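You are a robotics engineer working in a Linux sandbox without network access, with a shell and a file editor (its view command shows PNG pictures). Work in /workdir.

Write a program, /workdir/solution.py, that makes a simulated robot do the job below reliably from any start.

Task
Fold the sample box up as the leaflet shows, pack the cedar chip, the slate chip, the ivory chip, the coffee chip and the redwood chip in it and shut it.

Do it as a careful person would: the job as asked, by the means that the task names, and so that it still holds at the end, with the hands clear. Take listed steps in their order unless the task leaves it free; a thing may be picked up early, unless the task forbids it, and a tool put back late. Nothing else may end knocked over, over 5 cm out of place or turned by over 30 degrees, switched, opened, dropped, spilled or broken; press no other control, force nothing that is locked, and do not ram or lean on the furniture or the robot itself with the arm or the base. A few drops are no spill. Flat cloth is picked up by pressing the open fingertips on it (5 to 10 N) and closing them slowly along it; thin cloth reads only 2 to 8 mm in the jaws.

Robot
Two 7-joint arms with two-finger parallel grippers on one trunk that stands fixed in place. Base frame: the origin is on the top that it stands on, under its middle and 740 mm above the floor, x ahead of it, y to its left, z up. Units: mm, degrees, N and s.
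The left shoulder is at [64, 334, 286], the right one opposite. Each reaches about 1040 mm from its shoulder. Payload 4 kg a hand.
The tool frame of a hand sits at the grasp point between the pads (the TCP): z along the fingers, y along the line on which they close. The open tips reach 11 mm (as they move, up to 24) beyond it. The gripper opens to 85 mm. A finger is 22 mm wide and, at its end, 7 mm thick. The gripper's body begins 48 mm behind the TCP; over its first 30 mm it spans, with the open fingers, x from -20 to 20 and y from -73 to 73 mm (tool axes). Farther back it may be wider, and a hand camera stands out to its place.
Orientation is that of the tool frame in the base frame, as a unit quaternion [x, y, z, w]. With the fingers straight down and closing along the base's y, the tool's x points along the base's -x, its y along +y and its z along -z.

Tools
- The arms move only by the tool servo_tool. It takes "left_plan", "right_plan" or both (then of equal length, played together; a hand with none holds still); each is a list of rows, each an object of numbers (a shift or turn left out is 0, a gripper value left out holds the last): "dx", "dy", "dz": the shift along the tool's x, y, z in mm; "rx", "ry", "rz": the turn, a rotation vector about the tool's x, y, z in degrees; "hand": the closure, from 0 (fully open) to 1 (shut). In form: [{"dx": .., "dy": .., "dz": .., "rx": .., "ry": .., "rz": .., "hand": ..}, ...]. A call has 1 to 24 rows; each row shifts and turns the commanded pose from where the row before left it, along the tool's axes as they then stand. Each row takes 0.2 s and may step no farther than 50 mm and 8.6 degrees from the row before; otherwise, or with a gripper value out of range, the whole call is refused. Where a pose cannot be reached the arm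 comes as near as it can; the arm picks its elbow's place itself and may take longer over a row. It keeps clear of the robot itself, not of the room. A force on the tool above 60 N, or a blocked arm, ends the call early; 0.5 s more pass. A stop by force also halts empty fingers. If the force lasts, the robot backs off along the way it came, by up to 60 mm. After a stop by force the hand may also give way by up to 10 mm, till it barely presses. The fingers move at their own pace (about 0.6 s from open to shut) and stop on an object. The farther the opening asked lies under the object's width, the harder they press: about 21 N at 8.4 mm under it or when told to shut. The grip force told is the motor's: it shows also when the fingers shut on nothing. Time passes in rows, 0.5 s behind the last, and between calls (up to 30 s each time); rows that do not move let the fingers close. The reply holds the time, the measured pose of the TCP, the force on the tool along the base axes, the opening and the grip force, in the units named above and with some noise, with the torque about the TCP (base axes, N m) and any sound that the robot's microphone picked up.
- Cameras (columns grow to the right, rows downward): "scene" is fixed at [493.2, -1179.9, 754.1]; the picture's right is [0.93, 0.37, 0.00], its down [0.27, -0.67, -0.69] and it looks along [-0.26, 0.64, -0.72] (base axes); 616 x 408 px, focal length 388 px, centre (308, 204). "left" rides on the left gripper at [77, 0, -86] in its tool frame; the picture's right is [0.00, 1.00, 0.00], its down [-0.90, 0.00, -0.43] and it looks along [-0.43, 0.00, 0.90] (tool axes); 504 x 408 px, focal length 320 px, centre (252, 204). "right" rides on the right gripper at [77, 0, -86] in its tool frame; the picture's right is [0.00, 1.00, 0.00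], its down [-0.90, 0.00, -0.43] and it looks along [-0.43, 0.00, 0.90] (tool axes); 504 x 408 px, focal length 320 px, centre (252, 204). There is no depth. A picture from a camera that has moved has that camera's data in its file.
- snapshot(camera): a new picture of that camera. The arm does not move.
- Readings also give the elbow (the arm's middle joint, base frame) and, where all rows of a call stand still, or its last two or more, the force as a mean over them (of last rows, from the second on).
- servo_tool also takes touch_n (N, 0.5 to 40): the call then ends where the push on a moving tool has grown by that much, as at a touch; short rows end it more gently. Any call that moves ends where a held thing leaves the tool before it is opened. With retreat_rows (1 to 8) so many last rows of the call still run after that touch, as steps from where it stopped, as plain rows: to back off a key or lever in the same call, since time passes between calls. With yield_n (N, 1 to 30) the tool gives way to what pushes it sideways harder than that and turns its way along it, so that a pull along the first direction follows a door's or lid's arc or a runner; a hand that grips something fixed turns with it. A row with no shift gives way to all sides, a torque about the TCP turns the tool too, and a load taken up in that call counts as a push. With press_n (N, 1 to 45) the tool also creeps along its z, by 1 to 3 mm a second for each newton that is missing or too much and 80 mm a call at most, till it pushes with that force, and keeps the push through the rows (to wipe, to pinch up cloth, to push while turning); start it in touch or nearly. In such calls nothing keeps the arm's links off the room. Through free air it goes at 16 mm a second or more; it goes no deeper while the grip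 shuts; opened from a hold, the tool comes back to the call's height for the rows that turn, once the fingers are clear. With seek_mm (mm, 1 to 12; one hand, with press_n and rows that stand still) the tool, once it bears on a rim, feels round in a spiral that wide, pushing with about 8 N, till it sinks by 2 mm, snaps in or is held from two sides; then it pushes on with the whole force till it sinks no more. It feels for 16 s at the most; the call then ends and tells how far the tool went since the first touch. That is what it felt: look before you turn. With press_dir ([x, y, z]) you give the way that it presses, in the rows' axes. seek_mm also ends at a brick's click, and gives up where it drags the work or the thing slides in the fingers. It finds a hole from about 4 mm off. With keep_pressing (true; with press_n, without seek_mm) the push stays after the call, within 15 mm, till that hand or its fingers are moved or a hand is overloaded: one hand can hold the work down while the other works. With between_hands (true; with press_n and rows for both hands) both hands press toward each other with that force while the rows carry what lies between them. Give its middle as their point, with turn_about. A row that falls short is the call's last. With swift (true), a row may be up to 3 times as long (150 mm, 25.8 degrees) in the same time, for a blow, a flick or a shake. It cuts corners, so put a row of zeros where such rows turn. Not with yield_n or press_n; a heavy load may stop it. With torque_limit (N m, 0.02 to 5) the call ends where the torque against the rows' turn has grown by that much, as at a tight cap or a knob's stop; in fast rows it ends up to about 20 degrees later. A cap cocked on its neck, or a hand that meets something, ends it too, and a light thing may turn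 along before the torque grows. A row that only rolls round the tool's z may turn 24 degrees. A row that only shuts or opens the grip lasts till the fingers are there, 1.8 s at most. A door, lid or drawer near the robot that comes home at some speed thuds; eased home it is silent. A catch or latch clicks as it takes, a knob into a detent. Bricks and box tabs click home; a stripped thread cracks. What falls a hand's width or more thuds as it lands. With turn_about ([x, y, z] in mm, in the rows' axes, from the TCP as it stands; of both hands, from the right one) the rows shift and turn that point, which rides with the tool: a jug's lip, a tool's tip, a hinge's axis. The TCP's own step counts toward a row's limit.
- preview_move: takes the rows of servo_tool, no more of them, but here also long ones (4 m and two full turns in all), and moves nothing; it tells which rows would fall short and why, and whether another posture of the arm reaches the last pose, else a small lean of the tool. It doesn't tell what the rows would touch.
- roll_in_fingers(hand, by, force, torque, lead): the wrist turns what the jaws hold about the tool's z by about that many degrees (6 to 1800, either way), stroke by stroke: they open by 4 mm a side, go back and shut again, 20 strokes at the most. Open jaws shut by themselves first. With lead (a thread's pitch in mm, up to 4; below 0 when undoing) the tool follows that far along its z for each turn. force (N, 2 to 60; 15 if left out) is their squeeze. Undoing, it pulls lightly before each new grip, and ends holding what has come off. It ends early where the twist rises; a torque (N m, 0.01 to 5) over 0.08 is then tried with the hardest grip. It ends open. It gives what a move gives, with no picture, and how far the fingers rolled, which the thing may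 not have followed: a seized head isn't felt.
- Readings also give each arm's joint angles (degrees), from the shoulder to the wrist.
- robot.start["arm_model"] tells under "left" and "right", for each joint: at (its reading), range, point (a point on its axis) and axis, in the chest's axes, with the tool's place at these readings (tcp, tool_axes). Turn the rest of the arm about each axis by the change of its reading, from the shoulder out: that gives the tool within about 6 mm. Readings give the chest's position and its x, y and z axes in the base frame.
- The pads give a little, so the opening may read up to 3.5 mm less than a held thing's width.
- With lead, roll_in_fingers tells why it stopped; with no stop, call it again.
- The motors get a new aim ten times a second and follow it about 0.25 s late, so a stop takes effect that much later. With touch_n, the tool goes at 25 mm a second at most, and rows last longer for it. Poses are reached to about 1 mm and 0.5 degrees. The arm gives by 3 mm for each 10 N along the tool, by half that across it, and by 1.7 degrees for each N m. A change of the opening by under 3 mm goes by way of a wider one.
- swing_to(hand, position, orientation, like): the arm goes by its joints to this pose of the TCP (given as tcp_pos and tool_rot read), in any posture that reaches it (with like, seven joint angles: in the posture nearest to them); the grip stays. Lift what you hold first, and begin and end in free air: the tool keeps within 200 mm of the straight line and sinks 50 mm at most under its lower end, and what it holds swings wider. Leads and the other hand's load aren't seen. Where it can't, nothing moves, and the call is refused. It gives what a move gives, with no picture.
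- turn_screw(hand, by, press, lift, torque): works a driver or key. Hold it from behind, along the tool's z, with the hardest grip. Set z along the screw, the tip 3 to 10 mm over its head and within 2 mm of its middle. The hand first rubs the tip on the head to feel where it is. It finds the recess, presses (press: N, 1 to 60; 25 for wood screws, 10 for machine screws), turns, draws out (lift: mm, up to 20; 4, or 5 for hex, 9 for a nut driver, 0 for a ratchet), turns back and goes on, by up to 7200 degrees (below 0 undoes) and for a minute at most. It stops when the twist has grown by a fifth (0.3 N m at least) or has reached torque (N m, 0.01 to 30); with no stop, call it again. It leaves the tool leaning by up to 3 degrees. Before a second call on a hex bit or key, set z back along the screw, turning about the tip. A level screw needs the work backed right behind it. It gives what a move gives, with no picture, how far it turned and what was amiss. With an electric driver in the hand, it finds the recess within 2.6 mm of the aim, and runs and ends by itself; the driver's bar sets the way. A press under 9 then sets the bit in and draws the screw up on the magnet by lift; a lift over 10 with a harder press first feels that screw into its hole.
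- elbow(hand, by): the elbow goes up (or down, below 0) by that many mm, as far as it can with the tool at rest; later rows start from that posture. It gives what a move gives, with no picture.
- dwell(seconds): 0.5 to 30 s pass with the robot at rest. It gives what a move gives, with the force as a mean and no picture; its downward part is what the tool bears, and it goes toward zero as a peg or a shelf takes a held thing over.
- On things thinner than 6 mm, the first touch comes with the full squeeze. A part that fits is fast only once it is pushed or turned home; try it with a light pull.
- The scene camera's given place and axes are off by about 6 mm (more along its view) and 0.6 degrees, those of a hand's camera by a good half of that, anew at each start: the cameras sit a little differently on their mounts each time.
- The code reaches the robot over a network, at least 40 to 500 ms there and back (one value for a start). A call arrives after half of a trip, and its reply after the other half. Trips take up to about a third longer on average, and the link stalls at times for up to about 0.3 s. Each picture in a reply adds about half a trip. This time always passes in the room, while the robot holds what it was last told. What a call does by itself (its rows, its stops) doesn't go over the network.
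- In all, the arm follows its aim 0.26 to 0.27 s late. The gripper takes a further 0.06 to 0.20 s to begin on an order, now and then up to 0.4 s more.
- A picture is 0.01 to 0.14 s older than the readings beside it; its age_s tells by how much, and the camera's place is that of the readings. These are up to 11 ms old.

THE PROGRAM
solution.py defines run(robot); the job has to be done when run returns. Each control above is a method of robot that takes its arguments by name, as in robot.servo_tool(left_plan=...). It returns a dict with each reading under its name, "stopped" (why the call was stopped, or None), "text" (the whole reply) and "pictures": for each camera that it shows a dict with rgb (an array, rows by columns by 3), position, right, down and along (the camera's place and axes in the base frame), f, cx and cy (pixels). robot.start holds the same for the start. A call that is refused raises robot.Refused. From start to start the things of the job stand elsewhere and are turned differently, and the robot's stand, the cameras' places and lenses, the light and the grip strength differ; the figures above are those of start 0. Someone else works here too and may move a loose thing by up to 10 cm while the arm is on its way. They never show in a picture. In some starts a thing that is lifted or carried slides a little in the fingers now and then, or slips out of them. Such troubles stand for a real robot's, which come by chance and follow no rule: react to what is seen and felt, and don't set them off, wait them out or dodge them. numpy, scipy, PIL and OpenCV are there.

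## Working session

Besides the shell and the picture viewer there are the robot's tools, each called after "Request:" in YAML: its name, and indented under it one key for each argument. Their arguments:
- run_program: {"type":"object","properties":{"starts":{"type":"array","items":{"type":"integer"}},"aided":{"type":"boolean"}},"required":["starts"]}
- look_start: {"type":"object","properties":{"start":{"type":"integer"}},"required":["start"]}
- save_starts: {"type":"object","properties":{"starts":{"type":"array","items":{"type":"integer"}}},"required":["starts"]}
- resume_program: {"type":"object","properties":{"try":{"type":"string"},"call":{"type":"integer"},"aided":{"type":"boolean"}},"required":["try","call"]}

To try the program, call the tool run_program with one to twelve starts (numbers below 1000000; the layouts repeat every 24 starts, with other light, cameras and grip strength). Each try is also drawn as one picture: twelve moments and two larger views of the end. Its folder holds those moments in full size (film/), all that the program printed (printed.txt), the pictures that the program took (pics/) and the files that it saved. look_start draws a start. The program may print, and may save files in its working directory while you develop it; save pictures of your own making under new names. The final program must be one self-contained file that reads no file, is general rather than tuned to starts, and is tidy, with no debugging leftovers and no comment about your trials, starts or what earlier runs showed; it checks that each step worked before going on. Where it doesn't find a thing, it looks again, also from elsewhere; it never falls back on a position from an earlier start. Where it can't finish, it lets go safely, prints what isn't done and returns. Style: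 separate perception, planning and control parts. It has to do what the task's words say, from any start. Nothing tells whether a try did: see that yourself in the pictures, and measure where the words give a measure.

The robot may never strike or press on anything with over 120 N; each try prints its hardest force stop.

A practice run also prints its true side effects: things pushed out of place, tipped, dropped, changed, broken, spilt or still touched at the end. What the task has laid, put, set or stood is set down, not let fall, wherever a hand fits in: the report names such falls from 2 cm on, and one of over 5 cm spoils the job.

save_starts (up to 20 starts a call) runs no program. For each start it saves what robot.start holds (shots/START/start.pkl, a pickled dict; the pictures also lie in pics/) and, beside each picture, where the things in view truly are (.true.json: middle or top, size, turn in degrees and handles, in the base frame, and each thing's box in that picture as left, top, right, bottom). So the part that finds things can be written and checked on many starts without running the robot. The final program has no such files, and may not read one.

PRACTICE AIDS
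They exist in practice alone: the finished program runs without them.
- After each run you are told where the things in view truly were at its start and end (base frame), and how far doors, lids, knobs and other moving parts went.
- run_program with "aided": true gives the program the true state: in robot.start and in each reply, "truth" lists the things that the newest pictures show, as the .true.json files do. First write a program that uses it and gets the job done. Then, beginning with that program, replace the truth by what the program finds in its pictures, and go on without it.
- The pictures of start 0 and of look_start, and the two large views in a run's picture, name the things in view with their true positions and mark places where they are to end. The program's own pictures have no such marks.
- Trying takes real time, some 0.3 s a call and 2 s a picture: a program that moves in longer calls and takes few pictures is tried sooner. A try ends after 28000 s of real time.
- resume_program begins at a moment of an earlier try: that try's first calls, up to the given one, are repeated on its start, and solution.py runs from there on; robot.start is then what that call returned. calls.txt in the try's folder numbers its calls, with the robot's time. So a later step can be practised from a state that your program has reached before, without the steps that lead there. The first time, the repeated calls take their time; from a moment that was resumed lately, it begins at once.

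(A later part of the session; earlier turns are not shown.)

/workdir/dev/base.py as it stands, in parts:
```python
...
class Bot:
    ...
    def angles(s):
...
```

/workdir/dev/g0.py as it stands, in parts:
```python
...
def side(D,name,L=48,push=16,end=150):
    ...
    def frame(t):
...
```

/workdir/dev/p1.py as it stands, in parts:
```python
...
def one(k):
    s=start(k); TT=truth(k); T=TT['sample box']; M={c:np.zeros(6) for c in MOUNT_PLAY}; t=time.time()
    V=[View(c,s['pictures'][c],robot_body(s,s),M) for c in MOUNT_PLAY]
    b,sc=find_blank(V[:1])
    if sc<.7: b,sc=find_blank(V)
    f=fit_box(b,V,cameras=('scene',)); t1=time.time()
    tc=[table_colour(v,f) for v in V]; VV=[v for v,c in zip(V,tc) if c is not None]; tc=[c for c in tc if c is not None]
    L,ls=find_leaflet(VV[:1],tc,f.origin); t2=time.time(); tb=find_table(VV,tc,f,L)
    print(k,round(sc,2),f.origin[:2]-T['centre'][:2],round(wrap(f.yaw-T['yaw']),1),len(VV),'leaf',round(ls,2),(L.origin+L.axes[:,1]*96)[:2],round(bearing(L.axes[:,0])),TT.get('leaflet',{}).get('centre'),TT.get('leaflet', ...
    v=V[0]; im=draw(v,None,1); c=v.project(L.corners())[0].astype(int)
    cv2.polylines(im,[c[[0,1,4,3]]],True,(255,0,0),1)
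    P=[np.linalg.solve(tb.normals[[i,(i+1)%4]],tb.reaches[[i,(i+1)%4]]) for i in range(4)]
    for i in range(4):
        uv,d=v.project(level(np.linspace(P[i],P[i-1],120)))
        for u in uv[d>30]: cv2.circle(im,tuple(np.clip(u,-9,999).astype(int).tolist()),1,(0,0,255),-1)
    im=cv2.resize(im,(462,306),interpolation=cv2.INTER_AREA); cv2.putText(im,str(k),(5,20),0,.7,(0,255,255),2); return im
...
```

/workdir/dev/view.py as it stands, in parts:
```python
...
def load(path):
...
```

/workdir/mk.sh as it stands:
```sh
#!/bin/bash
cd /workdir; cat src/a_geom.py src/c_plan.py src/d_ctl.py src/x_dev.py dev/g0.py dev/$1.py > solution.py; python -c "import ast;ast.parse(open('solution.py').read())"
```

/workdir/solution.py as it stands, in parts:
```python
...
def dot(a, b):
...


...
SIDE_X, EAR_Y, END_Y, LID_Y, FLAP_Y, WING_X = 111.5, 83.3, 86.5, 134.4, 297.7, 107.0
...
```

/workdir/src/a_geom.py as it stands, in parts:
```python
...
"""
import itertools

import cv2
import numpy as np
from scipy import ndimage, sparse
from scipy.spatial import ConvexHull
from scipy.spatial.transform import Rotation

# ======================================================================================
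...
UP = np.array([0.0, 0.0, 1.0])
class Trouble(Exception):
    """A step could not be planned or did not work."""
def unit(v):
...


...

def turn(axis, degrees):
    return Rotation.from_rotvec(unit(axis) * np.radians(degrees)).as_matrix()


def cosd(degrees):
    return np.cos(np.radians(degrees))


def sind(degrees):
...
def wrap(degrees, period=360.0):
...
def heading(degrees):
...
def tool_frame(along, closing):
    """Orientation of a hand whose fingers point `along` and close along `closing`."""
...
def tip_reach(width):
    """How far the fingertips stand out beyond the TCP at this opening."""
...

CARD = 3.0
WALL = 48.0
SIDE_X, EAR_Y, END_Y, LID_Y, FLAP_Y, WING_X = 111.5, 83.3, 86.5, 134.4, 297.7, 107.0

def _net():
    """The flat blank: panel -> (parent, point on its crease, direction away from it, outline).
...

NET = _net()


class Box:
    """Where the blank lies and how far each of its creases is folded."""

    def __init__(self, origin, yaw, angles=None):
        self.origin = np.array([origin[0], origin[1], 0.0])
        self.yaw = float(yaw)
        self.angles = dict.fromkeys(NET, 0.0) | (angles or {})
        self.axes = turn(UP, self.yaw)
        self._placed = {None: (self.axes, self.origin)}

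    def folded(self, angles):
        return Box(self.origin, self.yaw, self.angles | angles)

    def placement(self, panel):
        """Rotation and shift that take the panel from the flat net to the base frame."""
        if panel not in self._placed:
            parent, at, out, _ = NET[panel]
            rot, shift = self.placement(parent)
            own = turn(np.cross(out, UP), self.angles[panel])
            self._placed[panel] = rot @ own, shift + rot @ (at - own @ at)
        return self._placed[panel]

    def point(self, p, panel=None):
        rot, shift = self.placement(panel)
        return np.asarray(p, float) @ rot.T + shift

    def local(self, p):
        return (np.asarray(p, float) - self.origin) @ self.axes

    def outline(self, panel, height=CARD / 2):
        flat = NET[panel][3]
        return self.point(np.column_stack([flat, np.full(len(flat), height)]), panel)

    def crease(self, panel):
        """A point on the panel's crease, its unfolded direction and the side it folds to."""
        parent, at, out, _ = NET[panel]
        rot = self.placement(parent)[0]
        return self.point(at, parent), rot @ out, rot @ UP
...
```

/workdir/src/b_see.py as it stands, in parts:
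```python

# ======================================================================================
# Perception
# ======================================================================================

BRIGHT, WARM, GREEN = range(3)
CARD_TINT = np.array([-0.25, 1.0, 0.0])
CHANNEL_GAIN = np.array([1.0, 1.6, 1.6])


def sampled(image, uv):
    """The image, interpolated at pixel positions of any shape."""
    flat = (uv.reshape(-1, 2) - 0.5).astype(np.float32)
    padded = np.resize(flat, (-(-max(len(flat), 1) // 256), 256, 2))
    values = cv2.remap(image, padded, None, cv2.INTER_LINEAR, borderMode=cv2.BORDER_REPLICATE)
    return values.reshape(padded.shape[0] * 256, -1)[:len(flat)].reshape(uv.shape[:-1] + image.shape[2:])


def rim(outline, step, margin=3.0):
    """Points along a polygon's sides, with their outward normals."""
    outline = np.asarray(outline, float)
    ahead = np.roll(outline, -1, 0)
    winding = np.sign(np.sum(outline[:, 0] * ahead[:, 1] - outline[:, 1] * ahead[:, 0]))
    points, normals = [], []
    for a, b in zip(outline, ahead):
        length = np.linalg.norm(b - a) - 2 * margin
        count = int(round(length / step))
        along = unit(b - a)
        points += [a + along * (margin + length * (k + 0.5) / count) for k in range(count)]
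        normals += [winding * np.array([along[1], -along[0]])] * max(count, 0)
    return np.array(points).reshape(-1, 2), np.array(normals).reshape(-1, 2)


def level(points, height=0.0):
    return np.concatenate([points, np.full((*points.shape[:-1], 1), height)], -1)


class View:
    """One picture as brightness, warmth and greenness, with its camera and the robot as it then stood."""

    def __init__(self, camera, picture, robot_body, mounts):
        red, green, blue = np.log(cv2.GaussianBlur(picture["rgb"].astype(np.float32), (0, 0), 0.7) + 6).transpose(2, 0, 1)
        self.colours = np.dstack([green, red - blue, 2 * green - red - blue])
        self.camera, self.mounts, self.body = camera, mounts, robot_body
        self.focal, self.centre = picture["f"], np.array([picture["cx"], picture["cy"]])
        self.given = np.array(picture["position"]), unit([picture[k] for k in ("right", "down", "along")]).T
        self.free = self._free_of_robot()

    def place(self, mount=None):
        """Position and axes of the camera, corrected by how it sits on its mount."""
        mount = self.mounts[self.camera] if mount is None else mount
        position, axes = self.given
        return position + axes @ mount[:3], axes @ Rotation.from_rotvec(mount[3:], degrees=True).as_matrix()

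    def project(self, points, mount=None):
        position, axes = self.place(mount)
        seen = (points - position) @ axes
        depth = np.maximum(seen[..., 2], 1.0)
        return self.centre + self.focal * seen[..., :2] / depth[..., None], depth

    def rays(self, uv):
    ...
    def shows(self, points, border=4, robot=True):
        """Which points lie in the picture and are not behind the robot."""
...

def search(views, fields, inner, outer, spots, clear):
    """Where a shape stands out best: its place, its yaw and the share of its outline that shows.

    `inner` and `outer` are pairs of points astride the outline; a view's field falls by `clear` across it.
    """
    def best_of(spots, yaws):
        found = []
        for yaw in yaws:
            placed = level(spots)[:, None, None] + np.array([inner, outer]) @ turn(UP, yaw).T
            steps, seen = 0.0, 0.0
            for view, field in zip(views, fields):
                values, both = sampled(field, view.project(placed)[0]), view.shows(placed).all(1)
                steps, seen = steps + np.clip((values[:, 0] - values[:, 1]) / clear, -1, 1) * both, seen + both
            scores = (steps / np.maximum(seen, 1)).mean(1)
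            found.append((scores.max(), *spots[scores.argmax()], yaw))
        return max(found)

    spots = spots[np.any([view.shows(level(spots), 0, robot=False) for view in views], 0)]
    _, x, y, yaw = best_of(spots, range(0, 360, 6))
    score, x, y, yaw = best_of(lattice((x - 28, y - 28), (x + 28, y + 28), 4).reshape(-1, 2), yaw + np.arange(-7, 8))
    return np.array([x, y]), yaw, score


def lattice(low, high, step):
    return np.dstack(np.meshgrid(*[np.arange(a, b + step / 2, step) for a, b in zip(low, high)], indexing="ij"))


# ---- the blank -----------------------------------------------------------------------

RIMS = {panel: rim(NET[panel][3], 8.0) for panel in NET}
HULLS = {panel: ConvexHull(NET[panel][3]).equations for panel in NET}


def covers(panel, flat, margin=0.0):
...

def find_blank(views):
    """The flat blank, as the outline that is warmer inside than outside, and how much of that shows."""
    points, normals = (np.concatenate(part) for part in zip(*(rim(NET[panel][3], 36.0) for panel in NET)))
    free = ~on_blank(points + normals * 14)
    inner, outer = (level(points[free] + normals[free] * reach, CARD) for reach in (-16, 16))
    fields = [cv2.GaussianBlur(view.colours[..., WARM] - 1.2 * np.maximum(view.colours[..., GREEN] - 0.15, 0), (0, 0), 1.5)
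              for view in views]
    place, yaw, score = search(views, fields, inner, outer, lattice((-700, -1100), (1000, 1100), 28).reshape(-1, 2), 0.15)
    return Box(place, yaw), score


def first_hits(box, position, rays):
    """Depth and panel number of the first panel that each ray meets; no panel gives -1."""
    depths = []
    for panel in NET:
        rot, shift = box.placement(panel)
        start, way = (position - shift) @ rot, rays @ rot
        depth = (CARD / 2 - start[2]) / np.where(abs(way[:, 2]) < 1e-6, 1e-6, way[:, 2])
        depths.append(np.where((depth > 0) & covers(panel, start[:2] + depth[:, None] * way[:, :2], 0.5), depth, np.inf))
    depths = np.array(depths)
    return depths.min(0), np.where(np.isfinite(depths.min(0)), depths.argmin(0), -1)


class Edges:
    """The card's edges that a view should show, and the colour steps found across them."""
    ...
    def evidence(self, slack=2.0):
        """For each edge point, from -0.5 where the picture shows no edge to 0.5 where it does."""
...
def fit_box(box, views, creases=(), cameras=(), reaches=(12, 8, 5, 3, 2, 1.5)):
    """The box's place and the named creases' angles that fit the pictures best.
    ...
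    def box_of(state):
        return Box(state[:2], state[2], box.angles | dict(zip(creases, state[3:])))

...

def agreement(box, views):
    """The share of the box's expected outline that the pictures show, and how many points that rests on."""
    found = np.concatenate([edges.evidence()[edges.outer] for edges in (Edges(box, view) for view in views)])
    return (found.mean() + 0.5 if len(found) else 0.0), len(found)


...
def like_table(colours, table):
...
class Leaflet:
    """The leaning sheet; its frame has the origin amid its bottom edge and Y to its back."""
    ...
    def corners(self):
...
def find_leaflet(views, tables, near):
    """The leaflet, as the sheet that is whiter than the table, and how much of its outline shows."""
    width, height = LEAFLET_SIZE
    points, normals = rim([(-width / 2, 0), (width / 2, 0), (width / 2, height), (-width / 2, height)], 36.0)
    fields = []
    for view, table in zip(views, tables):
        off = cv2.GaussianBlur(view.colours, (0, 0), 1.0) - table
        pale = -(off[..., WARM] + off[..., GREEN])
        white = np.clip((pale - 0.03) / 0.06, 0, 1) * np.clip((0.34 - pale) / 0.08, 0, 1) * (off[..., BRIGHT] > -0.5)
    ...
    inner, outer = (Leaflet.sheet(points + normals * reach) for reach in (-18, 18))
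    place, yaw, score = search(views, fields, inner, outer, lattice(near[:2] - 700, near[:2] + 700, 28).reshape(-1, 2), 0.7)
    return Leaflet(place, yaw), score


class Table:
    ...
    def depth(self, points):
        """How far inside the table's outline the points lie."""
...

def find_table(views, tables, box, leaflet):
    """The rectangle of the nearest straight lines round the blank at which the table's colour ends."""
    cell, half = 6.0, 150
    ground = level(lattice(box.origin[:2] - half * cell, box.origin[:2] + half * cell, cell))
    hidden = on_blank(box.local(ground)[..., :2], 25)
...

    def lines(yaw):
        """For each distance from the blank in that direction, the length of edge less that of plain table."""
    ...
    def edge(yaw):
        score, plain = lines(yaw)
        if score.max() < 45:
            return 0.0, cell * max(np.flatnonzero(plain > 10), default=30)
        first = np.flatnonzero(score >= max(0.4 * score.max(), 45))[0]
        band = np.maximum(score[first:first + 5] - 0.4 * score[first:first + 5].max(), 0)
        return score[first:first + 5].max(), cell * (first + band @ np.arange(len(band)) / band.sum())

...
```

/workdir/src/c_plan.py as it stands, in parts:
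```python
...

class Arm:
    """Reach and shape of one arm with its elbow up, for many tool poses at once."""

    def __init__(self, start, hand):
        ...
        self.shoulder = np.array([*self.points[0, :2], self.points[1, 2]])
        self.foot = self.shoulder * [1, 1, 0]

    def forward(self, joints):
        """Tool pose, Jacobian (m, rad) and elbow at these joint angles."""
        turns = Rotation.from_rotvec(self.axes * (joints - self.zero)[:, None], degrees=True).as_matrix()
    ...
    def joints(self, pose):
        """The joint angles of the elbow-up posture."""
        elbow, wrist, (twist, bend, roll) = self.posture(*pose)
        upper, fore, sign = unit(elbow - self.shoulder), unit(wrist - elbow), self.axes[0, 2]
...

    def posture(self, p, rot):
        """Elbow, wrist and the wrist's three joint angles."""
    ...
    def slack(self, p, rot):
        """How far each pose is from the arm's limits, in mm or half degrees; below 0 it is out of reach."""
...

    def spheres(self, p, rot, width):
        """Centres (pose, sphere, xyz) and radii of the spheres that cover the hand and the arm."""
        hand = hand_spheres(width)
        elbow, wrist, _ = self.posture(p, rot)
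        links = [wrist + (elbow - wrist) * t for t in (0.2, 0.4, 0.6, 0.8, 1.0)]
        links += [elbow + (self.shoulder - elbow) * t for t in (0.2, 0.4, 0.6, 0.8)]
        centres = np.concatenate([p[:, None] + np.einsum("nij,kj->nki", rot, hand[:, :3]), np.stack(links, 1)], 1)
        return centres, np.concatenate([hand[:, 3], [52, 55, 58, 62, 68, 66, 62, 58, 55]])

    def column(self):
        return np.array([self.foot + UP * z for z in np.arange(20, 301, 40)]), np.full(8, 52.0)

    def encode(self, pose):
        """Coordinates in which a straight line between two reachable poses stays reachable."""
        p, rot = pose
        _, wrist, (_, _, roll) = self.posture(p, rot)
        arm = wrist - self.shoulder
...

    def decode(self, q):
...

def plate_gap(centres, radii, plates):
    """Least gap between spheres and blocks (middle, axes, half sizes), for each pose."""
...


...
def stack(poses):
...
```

```bash
cd /workdir; mkdir -p dev/old; cp src/*.py dev/old/; python - <<'E'
import re
s=open('src/a_geom.py').read()
s=s.replace('''from scipy import ndimage, sparse
from scipy.spatial import ConvexHull
''','''from scipy import ndimage, sparse
from scipy.sparse.csgraph import dijkstra
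from scipy.spatial import ConvexHull, KDTree
''').replace("import itertools\n","import itertools\nimport re\n")
s=s.replace('''def turn(axis, degrees):
    return Rotation.from_rotvec(unit(axis) * np.radians(degrees)).as_matrix()
''','''def turn(axis, degrees):
    x, y, z = unit(axis)
    cross = np.array([[0, -z, y], [z, 0, -x], [-y, x, 0]])
    return np.eye(3) + sind(degrees) * cross + (1 - cosd(degrees)) * cross @ cross
''')
s=s.replace('''CARD = 3.0
WALL = 48.0
''','''def level(points, height=0.0):
    return np.concatenate([points, np.full((*points.shape[:-1], 1), height)], -1)


def lattice(low, high, step):
    return np.stack(np.meshgrid(*[np.arange(a, b + step / 2, step) for a, b in zip(low, high)], indexing="ij"), -1)


def rim(outline, step, margin=3.0):
    """Points along a polygon's sides, with their outward normals."""
    outline = np.asarray(outline, float)
    ahead = np.roll(outline, -1, 0)
    winding = np.sign(np.sum(outline[:, 0] * ahead[:, 1] - outline[:, 1] * ahead[:, 0]))
    points, normals = [], []
    for a, b in zip(outline, ahead):
        length = np.linalg.norm(b - a) - 2 * margin
        count = int(round(length / step))
        along = unit(b - a)
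        points += [a + along * (margin + length * (k + 0.5) / count) for k in range(count)]
        normals += [winding * np.array([along[1], -along[0]])] * max(count, 0)
    return np.array(points).reshape(-1, 2), np.array(normals).reshape(-1, 2)


CARD = 3.0
WALL = 48.0
CHIP = np.array([45.0, 70.0, 19.0])
''')
i=s.index('NET = _net()')
s=s[:i]+'''NET = _net()
HULLS = {panel: ConvexHull(NET[panel][3]).equations for panel in NET}
SIDES = ("left side", "right side")


def covers(panel, flat, margin=0.0):
    return (flat @ HULLS[panel][:, :2].T + HULLS[panel][:, 2] < margin).all(-1)


def on_blank(flat, margin=0.0):
    return np.any([covers(panel, flat, margin) for panel in NET], 0)


def family(panel):
    """The panel and all that hang on it."""
    return [panel] + [member for child in NET if NET[child][0] == panel for member in family(child)]


def side_sign(panel):
    return np.sign(NET[panel][1][0])


class Box:
    """Where the blank lies, how far each crease is folded, and whether it is tipped onto an end wall."""

    def __init__(self, origin, yaw, angles=None, rests_on="base"):
        self.origin = np.array([origin[0], origin[1], 0.0])
        self.yaw, self.rests_on = float(yaw), rests_on
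        self.angles = dict.fromkeys(NET, 0.0) | (angles or {})
        self.axes = turn(UP, self.yaw)
        self._placed = {None: self._hinged(self.axes, self.origin, rests_on, -self.angles[rests_on])}

    @staticmethod
    def _hinged(rot, shift, panel, angle):
        _, at, (x, y, _), _ = NET[panel]
        own = turn((y, -x, 0), angle)
        return rot @ own, shift + rot @ (at - own @ at)

    def folded(self, angles, rests_on=None):
        return Box(self.origin, self.yaw, self.angles | angles, rests_on or self.rests_on)

    def moved(self, x, y, yaw):
        return Box((x, y), yaw, self.angles, self.rests_on)

    def placement(self, panel=None):
        """Rotation and shift that take the panel from the flat net to the base frame."""
        if panel not in self._placed:
            self._placed[panel] = self._hinged(*self.placement(NET[panel][0]), panel, self.angles[panel])
        return self._placed[panel]

    def point(self, p, panel=None):
        rot, shift = self.placement(panel)
        return np.asarray(p, float) @ rot.T + shift

    def local(self, p):
        return (np.asarray(p, float) - self.origin) @ self.axes

    def crease(self, panel):
        """A point on the panel's crease, its unfolded direction and the side it folds to."""
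        parent, at, out, _ = NET[panel]
        rot = self.placement(parent)[0]
        return self.point(at, parent), rot @ out, rot @ UP

    def plates(self, panels=NET):
        """The panels as blocks (middle, axes, half sizes)."""
        spans = {panel: (NET[panel][3].min(0), NET[panel][3].max(0)) for panel in panels}
        return [(self.point([*(low + high) / 2, CARD / 2], panel), self.placement(panel)[0],
                 np.array([*(high - low) / 2, CARD / 2])) for panel, (low, high) in spans.items()]

    def edge_points(self):
        """Points along all the panels' edges."""
        return np.concatenate([self.point(level(np.concatenate([flat, rim(flat, 35.0)[0]]), CARD / 2), panel)
                               for panel, (_, _, _, flat) in NET.items()])

    def balance_point(self):
        middles, _, halves = (np.array(part) for part in zip(*self.plates()))
        return np.average(middles, 0, halves.prod(1))


class Chip:
    """A chip lying flat: its middle and the direction of its short side."""

    def __init__(self, centre, yaw):
        self.centre, self.yaw = np.asarray(centre, float), float(yaw)
        self.axes = turn(UP, self.yaw)
        self.block = self.centre, self.axes, CHIP / 2
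'''
open('src/a_geom.py','w').write(s)

s=open('src/b_see.py').read()
def cut(a,b):
    global s
    i=s.index(a); j=s.index(b,i); s=s[:i]+s[j:]
cut('def rim(','class View'); cut('def lattice(','# ---- the blank'); cut('HULLS = {','def find_blank')
s=s.replace("for panel in NET}\ndef find_blank","for panel in NET}\n\n\ndef find_blank")
s=s.replace("return Box(state[:2], state[2], box.angles | dict(zip(creases, state[3:])))","return Box(state[:2], state[2], box.angles | dict(zip(creases, state[3:])), box.rests_on)")
# search returns several hypotheses
i=s.index('def search('); j=s.index('# ---- the blank')
s=s[:i]+'''def search(views, fields, inner, outer, spots, clear, yaws=range(0, 360, 6), count=1):
    """The places and yaws at which a shape stands out best, with the share of its outline that shows.

    `inner` and `outer` are pairs of points astride the outline; a view's field falls by `clear` across it.
    """
    def best_of(spots, yaw):
        placed = level(spots)[:, None, None] + np.array([inner, outer]) @ turn(UP, yaw).T
        steps, seen = 0.0, 0.0
        for view, field in zip(views, fields):
            values, both = sampled(field, view.project(placed)[0]), view.shows(placed).all(1)
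            steps, seen = steps + np.clip((values[:, 0] - values[:, 1]) / clear, -1, 1) * both, seen + both
        scores = (steps / np.maximum(seen, 1)).mean(1)
        return scores.max(), *spots[scores.argmax()], yaw

    spots = spots[np.any([view.shows(level(spots), 0, robot=False) for view in views], 0)]
    rough, found = [best_of(spots, yaw) for yaw in yaws], []
    while rough and len(found) < count:
        _, x, y, yaw = max(rough)
        near = lattice((x - 28, y - 28), (x + 28, y + 28), 4).reshape(-1, 2)
        found.append(max(best_of(near, yaw + change) for change in range(-7, 8)))
        rough = [guess for guess in rough if abs(wrap(guess[3] - yaw)) > 20]
    return sorted(found, reverse=True)


'''+s[j:]
i=s.index('def find_blank('); j=s.index('def first_hits')
s=s[:i]+'''def cardness(view):
    return cv2.GaussianBlur(view.colours[..., WARM] - 1.2 * np.maximum(view.colours[..., GREEN] - 0.15, 0), (0, 0), 1.5)


def find_blank(views):
    """The flat blank, as the outline that is warmer inside than outside, and the share of it that shows."""
    points, normals = (np.concatenate(part) for part in zip(*(rim(NET[panel][3], 36.0) for panel in NET)))
    free = ~on_blank(points + normals * 14)
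    inner, outer = (level(points[free] + normals[free] * reach, CARD) for reach in (-16, 16))
    spots = lattice((-700, -1100), (1000, 1100), 28).reshape(-1, 2)
    guesses = search(views, [cardness(view) for view in views], inner, outer, spots, 0.15, count=4)
    fits = [fit_box(Box((x, y), yaw), views) for _, x, y, yaw in guesses]
    shares = [agreement(box, views, 5.0)[0] * min(guess[0] / 0.6, 1) for box, guess in zip(fits, guesses)]
    return fits[np.argmax(shares)], max(shares)


'''+s[j:]
s=s.replace('def agreement(box, views):','def agreement(box, views, slack=2.0):').replace('edges.evidence()[edges.outer]','edges.evidence(slack)[edges.outer]')
s=s.replace('''    place, yaw, score = search(views, fields, inner, outer, lattice(near[:2] - 700, near[:2] + 700, 28).reshape(-1, 2), 0.7)
    return Leaflet(place, yaw), score''','''    spots = lattice(near[:2] - 700, near[:2] + 700, 28).reshape(-1, 2)
    score, x, y, yaw = search(views, fields, inner, outer, spots, 0.7)[0]
    return Leaflet((x, y), yaw), score''')
s=s.replace('''def find_table(views, tables, box, leaflet):
    """The rectangle of the nearest straight lines round the blank at which the table's colour ends."""
    cell, half = 6.0, 150
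''','''def find_table(views, tables, box, leaflet, feet):
    """The nearest straight lines at which the table's colour ends, round the things that stand on it."""
    cell, half = 6.0, 150
    standing = np.array([*feet, *leaflet.corners()[[0, 3]], *box.point([[0, 0, 0], [0, 130, 0]])]) - box.origin
''')
s=s.replace('''        score, plain = lines(yaw)
        if score.max() < 45:
            return 0.0, cell * max(np.flatnonzero(plain > 10), default=30)
''','''        score, plain = lines(yaw)
        least = (standing @ heading(yaw)).max() + 45
        score[:int(least / cell)] = 0
        if score.max() < 45:
            return 0.0, max(cell * max(np.flatnonzero(plain > 10), default=0), least)
''')
s+='''

def find_clutter(views, tables, table, known):
    """Points of the table that no view shows bare, other than those under the `known` blocks."""
    ground = level(lattice((-700, -1300), (1100, 1300), 10))
    bare = table.depth(ground) < 15
    for view, colour in zip(views, tables):
        bare |= view.shows(ground) & like_table(view.colour(ground), colour)
    for middle, axes, half in known:
        bare |= (abs((ground - middle) @ axes)[..., :2] < half[:2] + 15).all(-1)
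    return ground[ndimage.binary_opening(~bare, np.ones((5, 5)))][:, :2]
'''
open('src/b_see.py','w').write(s)
E
sed -i 's/tb=find_table(VV,tc,f,L)/tb=find_table(VV[:1],tc,f,L,[Arm(s,h).foot for h in HANDS])/; s/if sc<.7/if sc<.8/' dev/p1.py; time python dev/p1.py | sort -n
```

```text
0 0.9 [1.1 0.8] 0.6 3 leaf 0.97 [ -49.8 -654.8] 88 None None table 89.0 [376.   -4.  927.7 468.4] 3 1 1
1 0.98 [2.6 1.3] -0.2 2 leaf 0.6 [ -56.6 -653.8] 70 [-64.0, -649.0, 133.0] 72.0 table 0.0 [ 452.7  374.9  214.3 1026. ] 3 1 1
2 1.0 [-2.9 -5.4] 0.4 2 leaf 1.0 [ -89.6 -629.7] 86 None None table 0.0 [454.6 375.  225.3 933.8] 3 1 1
3 0.89 [-3.3  6.2] -0.3 3 leaf 0.47 [ -37.9 -675.4] 85 None None table 0.0 [ 454.2  375.1  234.  1354.6] 2 2 1
4 0.92 [ 9.9 -5.2] 0.1 1 leaf 0.87 [482.  653.2] -82 [480.0, 654.0, 133.0] -81.0 table 0.0 [ 637.7 1019.1   43.2  374.9] 4 1 1
5 0.96 [ 2.  -2.8] 0.5 2 leaf 0.92 [-121.5 -537.2] 80 None None table 0.0 [402.  382.2 272.1 885.7] 4 2 1
6 1.0 [0.2 3.3] 0.6 3 leaf 0.8 [-103.8 -361.7] 90 None None table 89.0 [425.9 229.7 822.3 453.6] 3 2 1
7 0.99 [-2.5 -6.4] 0.0 2 leaf 0.87 [-143.8 -423.1] 79 None None table 1.0 [392.  387.2 285.1 885. ] 3 1 1
8 0.96 [-2.9 -0.4] -0.0 2 leaf 0.97 [-136.8 -566. ] 88 None None table 1.0 [391.5 383.3 286.1 876.2] 3 1 1
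9 0.99 [2.3 0.5] 0.3 2 leaf 0.58 [ -50.7 -654.5] 90 None None table 0.0 [460.5 375.2 248.7 925.4] 2 1 1
10 0.98 [-0.8 -1.9] 0.1 2 leaf 1.0 [-137.8 -554.9] 90 None None table 1.0 [396.6 385.6 280.  881.7] 4 2 1
11 0.97 [0.8 1.1] 0.0 2 leaf 0.83 [-136.1 -390.8] 87 None None table 0.0 [401.6 375.  275.1 874.3] 2 1 1
12 0.98 [ 2.8 -0.1] -0.6 2 leaf 0.9 [-118.7 -510.4] 80 None None table 0.0 [405.3 375.3 270.2 873.1] 3 1 1
13 0.95 [-1.4 -2.3] -0.5 2 leaf 0.91 [ -99.4 -512. ] 91 None None table 0.0 [452.1 453.7 224.2 824.6] 3 2 1
14 1.0 [0.8 1.4] 0.1 3 leaf 0.66 [ 287.9 -493. ] 148 [281.0, -500.0, 133.0] 149.0 table 45.0 [407.8 306.5 267.6 972.5] 2 1 1
15 0.99 [-0.5  1.6] -0.3 2 leaf 0.67 [-106.  -609.3] 84 None None table 0.0 [ 457.2  375.   244.5 1024.6] 2 2 1
16 0.84 [2.1 2.7] 0.4 3 leaf 1.0 [ -49.9 -626. ] 88 None None table 0.0 [455.3 375.  223.9 925.4] 3 2 1
17 0.92 [-1.   3.1] -0.3 2 leaf 0.79 [481.  474.7] -98 [490.0, 461.0, 133.0] -96.0 table 88.0 [842.6  59.4 372.5 620.3] 4 2 1
18 0.88 [-5.  -1.5] -0.2 2 leaf 0.99 [ -78.3 -674.8] 72 None None table 0.0 [ 446.1  375.   228.  1033.2] 4 1 1
19 1.0 [ 0.4 -1. ] -0.4 2 leaf 0.77 [ -50.3 -629.1] 75 None None table 89.0 [376.  243.3 919.3 470. ] 2 1 1
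20 1.0 [-3.3 -3.2] 0.1 2 leaf 1.0 [ -82.2 -612.5] 89 None None table 0.0 [457.3 375.  229.3 928.1] 3 1 1
21 0.97 [ 4.5 -1.7] 0.6 2 leaf 0.92 [ -99.3 -465.4] 94 None None table 89.0 [429.6 253.  879.7 412.8] 4 2 1
22 0.97 [-1.4 -8.6] -0.7 3 leaf 0.71 [ 304.9 -570.6] 136 [290.0, -567.0, 133.0] 137.0 table 45.0 [397.3 296.  280.4 980.8] 3 1 1
23 0.93 [-1.8 -3.5] 0.9 2 leaf 0.98 [-143.6 -564.5] 81 None None table 1.0 [392.1 373.9 280.  889. ] 3 1 1
real	1m3.432s
user	1m59.485s
sys	0m4.570s
```

```bash
cd /workdir; python - <<'E'
s=open('src/b_see.py').read()
s=s.replace("""    standing = np.array([*feet, *leaflet.corners()[[0, 3]], *box.point([[0, 0, 0], [0, 130, 0]])]) - box.origin
""","""    standing = np.array([*feet, *box.point([[0, 0, 0], [0, 130, 0]])]) - box.origin
""").replace("least = (standing @ heading(yaw)).max() + 45","least = max((standing @ heading(yaw)).max() + 45, ((leaflet.corners() - box.origin) @ heading(yaw)).max() - 20)")
open('src/b_see.py','w').write(s)

old=open('dev/old/c_plan.py').read()
arm=old[old.index('class Arm:'):old.index('def plate_gap')]
i=arm.index('    def spheres('); j=arm.index('    def encode(')
arm=arm[:i]+'''    def spheres(self, p, rot, width):
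        """Centres (..., sphere, xyz) and radii of the spheres that cover the hand and the arm."""
        elbow, wrist, _ = self.posture(p, rot)
        links = [wrist + (elbow - wrist) * t for t in (0.2, 0.4, 0.6, 0.8, 1.0)]
        links += [elbow + (self.shoulder - elbow) * t for t in (0.2, 0.4, 0.6)]
        return (np.concatenate([hand_spheres(p, rot, width), np.stack(links, -2)], -2),
                np.r_[HAND_RADII, 52, 55, 58, 62, 68, 66, 62, 58])

    def column(self):
        return np.array([self.foot + UP * z for z in np.arange(20, 341, 40)]), np.full(9, 55.0)

'''+arm[j:]
arm=arm.replace("        p, rot = pose\n        _, wrist, (_, _, roll)","        p, rot = pose[:2]\n        _, wrist, (_, _, roll)").replace("self.posture(*pose)","self.posture(*pose[:2])")
arm=arm.replace("""        self.foot = self.shoulder * [1, 1, 0]
""","""        self.foot = self.shoulder * [1, 1, 0]
        rot, picture = Rotation.from_quat(start[hand + "_tool_rot"]).as_matrix(), start["pictures"][hand]
        self.lens, self.gaze = (np.array(picture["position"]) - start[hand + "_tcp_pos"]) @ rot, picture["along"] @ rot
""")
head='''

# ======================================================================================
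# Planning
# ======================================================================================
# A pose is (position of the TCP, orientation, opening); a body is (centres, radii) of spheres;
# a block is (middle, axes, half sizes).

HANDS = ("left", "right")
UPPER_ARM, FOREARM, WRIST = 420.8, 314.3, 309.5
OPEN = 85.3
HAND_RADII = np.r_[np.repeat([9, 11, 16, 16, 16, 21, 26], 2), 41, 41, 41, 41, 47, 50, 27, 26]
FINGERTIPS = 4


def other(hand):
    return HANDS[1 - HANDS.index(hand)]


def fingers(tip, rot, width=0.0):
    """The pose that puts the point between the fingertips at `tip`."""
    return tip - rot[:, 2] * tip_reach(width), rot, width


def shifted(pose, shift):
    return pose[0] + shift, *pose[1:]


def lifted(pose, height):
    return shifted(pose, UP * height)


def opened(pose, width):
    return pose[0], pose[1], width


def stack(poses):
    return tuple(np.array(part) for part in zip(*poses))


def hand_spheres(p, rot, width):
    """Centres of the spheres that cover a hand, beginning with the fingertips."""
    width = np.asarray(width, float)
    y, tip, k = width / 2, tip_reach(width), width / OPEN
    finger = [(0, y + 4, tip - 9), (0, y + 6, tip - 26), (0, y + 18, tip - 49), (0, 36 + 26 * k, -42 - 13 * k),
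              (0, 47 + 10 * k, -60 - 20 * k), (0, 18, -68), (58, 18, -152)]
    own = [(x, sign * y, z) for x, y, z in finger for sign in (1, -1)]
    own += [(0, 0, z) for z in (-120, -155, -190, -225, -265, -WRIST)] + [(-43, 0, -103), (80, 0, -100)]
    own = np.stack([value + 0 * width for centre in own for value in centre], -1).reshape(*width.shape, -1, 3)
    return p[..., None, :] + own @ np.swapaxes(rot, -1, -2)


def block_gap(centres, radii, blocks, reach=30.0):
    """Least gap between spheres (..., sphere, xyz) and blocks; gaps beyond `reach` are not told apart."""
    radii = np.broadcast_to(radii, centres.shape[:-1])
    gaps = np.full(radii.shape, reach)
    low = centres[..., 2] - radii < reach + max((middle[2] + abs(axes[2]) @ half for middle, axes, half in blocks), default=0)
    near, least = centres[low], np.inf
    for middle, axes, half in blocks:
        outside = np.maximum(abs((near - middle) @ axes) - half, 0)
        least = np.minimum(least, np.einsum("ij,ij->i", outside, outside))
    gaps[low] = np.minimum(np.sqrt(least) - radii[low], reach)
    return gaps.min(-1)


def body_gap(centres, radii, body):
    """Least gap between spheres (..., sphere, xyz) and a body."""
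    flat = centres.reshape(-1, 3)
    squared = dot(flat, flat)[:, None] + dot(body[0], body[0]) - 2 * flat @ body[0].T
    gaps = (np.sqrt(np.maximum(squared, 0)) - body[1]).min(1)
    return (gaps.reshape(centres.shape[:-1]) - radii).min(-1)


def hand_margin(centres, plates, touching):
    """Clearance of a hand from the table and the card; with `touching` the fingertips are left out."""
    part = slice(FINGERTIPS * touching, len(HAND_RADII))
    centres, radii = centres[..., part, :], HAND_RADII[part]
    return 3 * np.minimum((centres[..., 2] - radii).min(-1) - 5, block_gap(centres, radii, plates) - 10 * (not touching))


'''
room='''class Room:
    """The distance to the things that stand round the work, on a grid.

    Without a leaflet nothing is known, and the arms are kept high; without `clutter` all the table may be taken.
    """

    LOW, HIGH, CELL = np.array([-700, -1300, -20]), np.array([1100, 1300, 900]), 20.0
    CLUTTER_HEIGHT, UNKNOWN_HEIGHT = 160.0, 300.0

    def __init__(self, feet, leaflet=None, table=None, clutter=None):
        grid = lattice(self.LOW, self.HIGH, self.CELL)
        ground, z = grid[:, :, :1, :2], grid[..., 2]

        def upright(apart, height):
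            return np.where(apart > 0, np.hypot(apart, np.maximum(z - height, 0)), np.maximum(apart, z - height))

        gaps = [upright(np.linalg.norm(ground - foot[:2], axis=-1) - 55, 340) for foot in feet]
        gaps.append(upright(np.linalg.norm(ground, axis=-1) - 70, self.HIGH[2]))
        if leaflet is None:
            gaps.append(z - self.UNKNOWN_HEIGHT)
        else:
            faces = ConvexHull(leaflet.corners()).equations
            gaps.append((grid @ faces[:, :3].T + faces[:, 3]).max(-1) - 12)
            back = np.argmax(table.normals @ leaflet.axes[:2, 1])
            wall = min(table.reaches[back], (leaflet.corners()[:, :2] @ table.normals[back]).max() + 30)
            gaps.append(wall - grid[..., :2] @ table.normals[back])
            if clutter is None:
                gaps.append(z - self.CLUTTER_HEIGHT)
            elif len(clutter):
                gaps.append(upright(KDTree(clutter).query(ground)[0] - 8, self.CLUTTER_HEIGHT))
        self.table, self.field = table, np.min(gaps, axis=0).astype(np.float32)

    def gap(self, points):
        cells = np.moveaxis((points - self.LOW) / self.CELL, -1, 0)
        return ndimage.map_coordinates(self.field, cells, order=1, mode="nearest")


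class Part:
    """The variants in which one hand can do its part of a step, as key poses in the box's frame.

    `path(box, *variant)` gives the stretches of poses, `cost` rates a variant, `footing` names a point that must
    be over the table, and `avoid` lists (state of the box, panels) that the hand has to keep off.
    """

    def __init__(self, shape, path, variants, cost, avoid=(), footing=None, keys=9):
        variants = list(variants)
        paths = [[pose for stretch in path(shape, *variant) for pose in stretch] for variant in variants]
        picks = np.unique(np.linspace(0, len(paths[0]) - 1, keys).round().astype(int))
        p, rot, width = stack([stack([poses[k] for k in picks]) for poses in paths])
        self.path, self.plates = path, [plate for state, panels in avoid for plate in state.plates(panels)]
        margin = hand_margin(hand_spheres(p, rot, width), self.plates, True).min(1)
        keep = np.flatnonzero(margin >= min(margin.max(), 0))
        self.variants, self.poses = np.array(variants, float)[keep], (p[keep], rot[keep], width[keep])
        self.costs = np.array([cost(*variant) for variant in self.variants]) + 0.5 * np.maximum(12 - margin[keep], 0)
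        self.footing = np.array([(*footing(*variant), 0) if footing else (0, 0, 0) for variant in self.variants])


class Step:
    """What one or two hands do to the box, the states it goes through, and where it needs the table."""

    def __init__(self, parts, states=(), footing=((0, 0),), together=None):
        self.parts, self.footing, self.together = parts, level(np.array(footing, float)), together
        self.swept = np.concatenate([state.edge_points() for state in states]) if states else None
        self.plates = [plate for state in states for plate in state.plates()]


class Share:
    """One hand's chosen variant of a part."""

    def __init__(self, hand, part, index):
        self.hand, self.part, self.index, self.variant = hand, part, index, part.variants[index]

    def path(self, box):
        return self.part.path(box, *self.variant)

    def poses(self, box):
        return [pose for stretch in self.path(box) for pose in stretch]


def placed_blocks(box, blocks):
    return [(box.origin + box.axes @ middle, box.axes @ axes, half) for middle, axes, half in blocks]


class Planner:
    """Picks poses, paths and places for the box that the arms reach without touching anything unasked."""

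    def __init__(self, start):
        self.arms = {hand: Arm(start, hand) for hand in HANDS}
        self.feet = [arm.foot for arm in self.arms.values()]
        self.room, self.chips = Room(self.feet), []
        self.rng = np.random.default_rng(0)

    def body(self, hand, poses):
        centres, radii = self.arms[hand].spheres(*stack(poses))
        return centres.reshape(-1, 3), np.tile(radii, len(poses))

    def arm_margin(self, hand, poses, blocks, body=None):
        """The least of reach and clearances from the room, blocks and a body; below 0 a pose is not usable."""
        arm = self.arms[hand]
        centres, radii = arm.spheres(*poses)
        margins = [arm.slack(*poses[:2]), (self.room.gap(centres) - radii).min(-1) - 10, 2 * block_gap(centres, radii, blocks)]
        return np.min(margins + ([body_gap(centres, radii, body) - 15] if body else []), axis=0)

    def margin(self, hand, poses, plates, body=None, touching=False):
        """As arm_margin, with the chips as blocks and the table and the card's plates besides."""
        centres, radii = self.arms[hand].spheres(*poses)
        links = slice(len(HAND_RADII), None)
        return np.min([self.arm_margin(hand, poses, [chip.block for chip in self.chips], body),
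                       hand_margin(centres, plates, touching), block_gap(centres[..., links, :], radii[links], plates) - 10], axis=0)

    # ---- free moves ------------------------------------------------------------------

    def route(self, hand, start, goal, plates, body, clearance=0.0):
        """Poses along a free path between two poses in free air."""
        arm, width = self.arms[hand], max(start[2], goal[2])
        a, b = arm.encode(start), arm.encode(goal)
        plates = [(middle, axes, half + clearance) for middle, axes, half in plates]
        need = min(0.0, self.margin(hand, stack([opened(start, width), opened(goal, width)]), plates, body).min() - 3)

        def raised(q, height):
            return np.array([q[0], q[1], max(q[2], height), *q[3:]])

        def detours():
            yield []
            for height in (150, 220, 300, 380):
                yield [raised(a, height), raised(b, height)]
            for spread in np.linspace(0.3, 1.5, 400):
                middle = raised((a + b) / 2 + self.rng.normal(size=6) * [25, 120, 80, 15, 15, 30] * spread, 150)
                yield [middle]
                yield [raised(a + (middle - a) * self.rng.random(6), 120), middle,
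                       raised(b + (middle - b) * self.rng.random(6), 120)]

        for via in detours():
            legs = [np.linspace(u, v, int(np.linalg.norm((v - u) * [7, 1, 1, 5, 5, 4]) / 25) + 2)[1:]
                    for u, v in itertools.pairwise([a, *via, b])]
            p, rot = arm.decode(np.concatenate(legs))
            if self.margin(hand, (p, rot, width), plates, body).min() >= need:
                return [(*pose, goal[2]) for pose in zip(p, rot)][:-1] + [goal]
        raise Trouble(f"no free path for the {hand} hand")

    def waiting_poses(self, hand, now, plates, body):
        """Poses in which an idle hand is well out of the way, nearest first."""
        arm = self.arms[hand]
        q = np.array([(azimuth, radius, height, 0, 0, 0) for azimuth in range(-120, 121, 15)
                      for radius in (320, 420, 520) for height in (240, 340, 440)], float)
        p, rot = arm.decode(q)
        margin = np.minimum(self.margin(hand, (p, rot, now[2]), plates), body_gap(*arm.spheres(p, rot, now[2]), body) - 50)
        costs = np.linalg.norm(p - now[0], axis=1) + 15 * np.maximum(25 - margin, 0)
        return [(p[k], rot[k], now[2]) for k in np.argsort(costs) if margin[k] > -25]

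    def lookouts(self, hand, target, way, distance, width, plates):
        """(Cost, pose) from which the hand's camera sees the target about along `way`, best first."""
        arm = self.arms[hand]
        rot = np.array([turn(heading(azimuth), lean) @ tool_frame(-UP, heading(roll)) for roll in range(0, 360, 20)
                        for lean, azimuth in [(0, 0), *itertools.product((15, 30, 45), range(0, 360, 30))]] * 3)
        distances = np.repeat([distance, distance + 70, distance + 150], len(rot) // 3)
        gaze = rot @ unit(arm.gaze + [0.08, 0, 0])
        p = target - gaze * distances[:, None] - rot @ arm.lens
        margin = self.margin(hand, (p, rot, width), plates)
        costs = (np.degrees(np.arccos(np.clip(gaze @ unit(way), -1, 1))) - 40 * rot[:, 2, 2] * -1 + 40
                 + 0.12 * (distances - distance) + np.maximum(20 - margin, 0))
        return [(costs[k], (p[k], rot[k], width)) for k in np.argsort(costs) if margin[k] >= 5]

    # ---- steps on the box ------------------------------------------------------------

    def usable(self, hand, part, box, most):
        """Indices, costs and spheres of the variants of a part that the hand can do where the box lies."""
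        arm = self.arms[hand]
        index = np.flatnonzero(self.room.table.depth(box.origin + part.footing @ box.axes.T) >= 25)
        for keys in (-1, slice(None)):
            p, rot = box.origin + part.poses[0][index, keys] @ box.axes.T, box.axes @ part.poses[1][index, keys]
            reached = (arm.slack(p, rot) >= 0).reshape(len(index), -1 if len(index) else 1).all(1)
            index, p, rot = index[reached], p[reached], rot[reached]
        some = np.unique(np.linspace(0, len(index) - 1, min(len(index), most)).astype(int))
        index, poses = index[some], (p[some], rot[some], part.poses[2][index[some]])
        if not len(index):
            return index, index, None
        centres, radii = arm.spheres(*poses)
        links = slice(len(HAND_RADII), None)
        margin = np.minimum(self.arm_margin(hand, poses, [chip.block for chip in self.chips]),
                            block_gap(centres[..., links, :], radii[links], placed_blocks(box, part.plates)) - 8).min(1)
        costs = part.costs[index] + 1.5 * np.maximum(16 - margin, 0)
        order = [k for k in np.argsort(costs) if margin[k] >= 0]
        return index[order], costs[order], (centres[order], radii)

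    def box_gap(self, points):
        """Least gap between points of the card (..., point, xyz) and the room or a chip."""
        return np.minimum(self.room.gap(points).min(-1), block_gap(points, 0.0, [chip.block for chip in self.chips]))

    def assign(self, step, box, bound=np.inf):
        """The cost and the hands' shares of the best way to do a step where the box lies, if under `bound`."""
        room = self.room.table.depth(box.origin + step.footing @ box.axes.T).min()
        if room >= 0 and step.swept is not None:
            room = min(room, self.box_gap(box.origin + step.swept @ box.axes.T) - 4)
        best, extra = (bound, None), 1.5 * max(12 - room, 0)
        for hand in HANDS if room >= 0 else ():
            index, costs, spheres = self.usable(hand, step.parts[0], box, 150)
            if not len(index) or costs[0] + extra >= best[0]:
                continue
            if len(step.parts) == 1:
                best = costs[0] + extra, [Share(hand, step.parts[0], index[0])]
                continue
            helps, help_costs, help_spheres = self.usable(other(hand), step.parts[1], box, 400)
            for k in range(min(len(index), 14) if len(helps) else 0):
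                first = Share(hand, step.parts[0], index[k])
                totals = extra + costs[k] + help_costs
                if step.together:
                    totals = totals + step.together(first.variant, step.parts[1].variants[helps].T)
                tried = [j for j in np.argsort(totals) if totals[j] < best[0]]
                tried = tried[::len(tried) // 40 + 1]
                if tried:
                    body = spheres[0][k].reshape(-1, 3), np.tile(spheres[1], len(spheres[0][k]))
                    gaps = body_gap(help_spheres[0][tried], help_spheres[1], body).min(1)
                    totals = np.where(gaps >= 16, totals[tried] + np.maximum(26 - gaps, 0), np.inf)
                    if totals.min() < best[0]:
                        best = totals.min(), [first, Share(other(hand), step.parts[1], helps[tried[totals.argmin()]])]
        return best


class Moves:
    """The places to which the box can be slid, holding it in the ways that some parts offer."""

    STRIDE, TWIST, REGRIP = 40.0, 10.0, 200.0

    def __init__(self, planner, box, parts, turning):
        self.planner, self.box = planner, box
        shape = box.moved(0, 0, 0)
        self.points, self.balance = shape.edge_points(), np.array([shape.balance_point(), (0, 0, 0)])
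        offsets = self.STRIDE * np.arange(-14, 15)
        twists = self.TWIST * np.arange(360 // self.TWIST if turning else 1)
        grid = np.stack(np.meshgrid(offsets, offsets, twists, indexing="ij"), -1) + [*box.origin[:2], box.yaw]
        start = (14, 14, 0)
        self.floor = min(4.0, self.room(grid[start][None])[0] - 3)
        fits = self.support(grid) >= self.floor
        fits[fits] = self.room(grid[fits]) >= self.floor
        number = np.where(fits, np.cumsum(fits).reshape(fits.shape) - 1, -1)
        self.places, self.start = grid[fits], number[start]
        self.grips = [Share(hand, part, index) for hand in HANDS for part in parts for index in range(len(part.costs))]

        links = [(number[:-1], number[1:], self.STRIDE), (number[:, :-1], number[:, 1:], self.STRIDE),
                 (number, np.roll(number, 1, 2), 2.5 * self.TWIST)]
        a, b, length = np.concatenate([np.stack([u, v, 0 * u + cost], -1)[(u >= 0) & (v >= 0)] for u, v, cost in links]).T
        a, b, count, edges = a.astype(int), b.astype(int), len(self.places), []
        cramped = np.maximum(14 - self.room(self.places), 0)
        for layer, grip in enumerate(self.grips, 1):
            margin = self.reach(grip, self.places)
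            held, both = np.flatnonzero(margin >= 0), (margin[a] >= 0) & (margin[b] >= 0)
            strain = 0.5 * cramped + 0.15 * np.maximum(12 - margin, 0)
            edges.append((a[both] + layer * count, b[both] + layer * count, (length * (1 + strain[a] + strain[b]))[both]))
            edges.append((held, held + layer * count, (self.REGRIP / 2 + 4 * grip.part.costs[grip.index] + 30 * strain)[held]))
        tails, heads, weights = map(np.concatenate, zip(*edges))
        graph = sparse.csr_matrix((weights, (tails, heads)), shape=[(len(self.grips) + 1) * count] * 2)
        costs, self.previous = dijkstra(graph, directed=False, indices=self.start, return_predecessors=True)
        self.costs = costs[:count] / 50

    @staticmethod
    def frames(places):
        cos, sin, zero = cosd(places[..., 2]), sind(places[..., 2]), 0 * places[..., 2]
        axes = np.stack([cos, -sin, zero, sin, cos, zero, zero, zero, zero + 1], -1).reshape(*zero.shape, 3, 3)
        return level(places[..., :2])[..., None, :], axes

    def support(self, places):
        """How much farther the box could go towards the table's edge without tipping."""
        origin, axes = self.frames(places)
        return self.planner.room.table.depth(origin + self.balance @ np.swapaxes(axes, -1, -2)).min(-1) - 28

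    def room(self, places):
        origin, axes = self.frames(places)
        return np.minimum(self.support(places), self.planner.box_gap(origin + self.points @ np.swapaxes(axes, -1, -2)))

    def reach(self, grip, places):
        origin, axes = self.frames(places)
        p, rot, width = (part[grip.index] for part in grip.part.poses)
        p, rot = origin + p @ np.swapaxes(axes, -1, -2), axes[:, None] @ rot
        margin = self.planner.arms[grip.hand].slack(p, rot).min(1)
        ok = margin >= 0
        chips = [chip.block for chip in self.planner.chips]
        margin[ok] = self.planner.arm_margin(grip.hand, (p[ok], rot[ok], width), chips).min(1)
        return margin

    def best_place(self, step, patience=250):
        """The place at which the step and the way there cost least, or None."""
        best, found, since = np.inf, None, 0
        steps = np.round((self.places - self.places[self.start]) / [self.STRIDE, self.STRIDE, self.TWIST]).astype(int)
        coarse = (steps.sum(1) % 2 == 0) & (steps[:, 2] % 2 == 0)
        for group in (coarse, ~coarse):
            for place in sorted(np.flatnonzero(group & np.isfinite(self.costs)), key=lambda k: self.costs[k]):
                if self.costs[place] >= best or since > patience:
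                    break
                cost, shares = self.planner.assign(step, self.box.moved(*self.places[place]), best - self.costs[place])
                if shares:
                    best, found = cost + self.costs[place], place
                since += found is not None
            if found is not None:
                return found
        return None

    def legs(self, place):
        """The grips and, for each, the places (x, y, yaw) through which it takes the box to a place."""
        nodes = [place]
        while nodes[-1] != self.start:
            nodes.append(self.previous[nodes[-1]])
        legs = []
        for layer, run in itertools.groupby(nodes[::-1], lambda node: node // len(self.places)):
            if layer:
                places = self.places[np.array(list(run)) % len(self.places)]
                places[:, 2] = np.unwrap(places[:, 2], period=360)
                legs.append((self.grips[layer - 1], self.straightened(self.grips[layer - 1], places)))
        return legs

    def straightened(self, grip, places):
        """Closely spaced places along a path with its corners cut where that costs no clearance."""
        def line(u, v):
            return np.linspace(u, v, int(np.linalg.norm((v - u) * [1, 1, 3]) / 20) + 2)

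        path, at = [places[:1]], 0
        while at < len(places) - 1:
            for to in range(len(places) - 1, at, -1):
                cut, around = line(places[at], places[to]), places[at:to + 1]
                if to == at + 1 or (self.room(cut).min() >= min(self.room(around).min(), 14) - 2
                                    and self.reach(grip, cut).min() >= min(self.reach(grip, around).min(), 12) - 2):
                    break
            path.append(cut[1:])
            at = to
        return np.concatenate(path)
'''
open('src/c_plan.py','w').write(head+arm+room)
E
sed -i 's/- 40 \* rot\[:, 2, 2\] \* -1 + 40/+ 40 * (1 + rot[:, 2, 2])/' src/c_plan.py
cat > src/c_steps.py <<'E'


# ---- the steps of folding ------------------------------------------------------------
# Each step takes the box's shape: the box as it is folded now, lying at the origin.

FLIPS = (1, -1)
SLOTS = [(0, 33, 0), (-53, -18, 0), (53, -18, 0), (-53, -18, 1), (53, -18, 1)]


def except_for(*panels):
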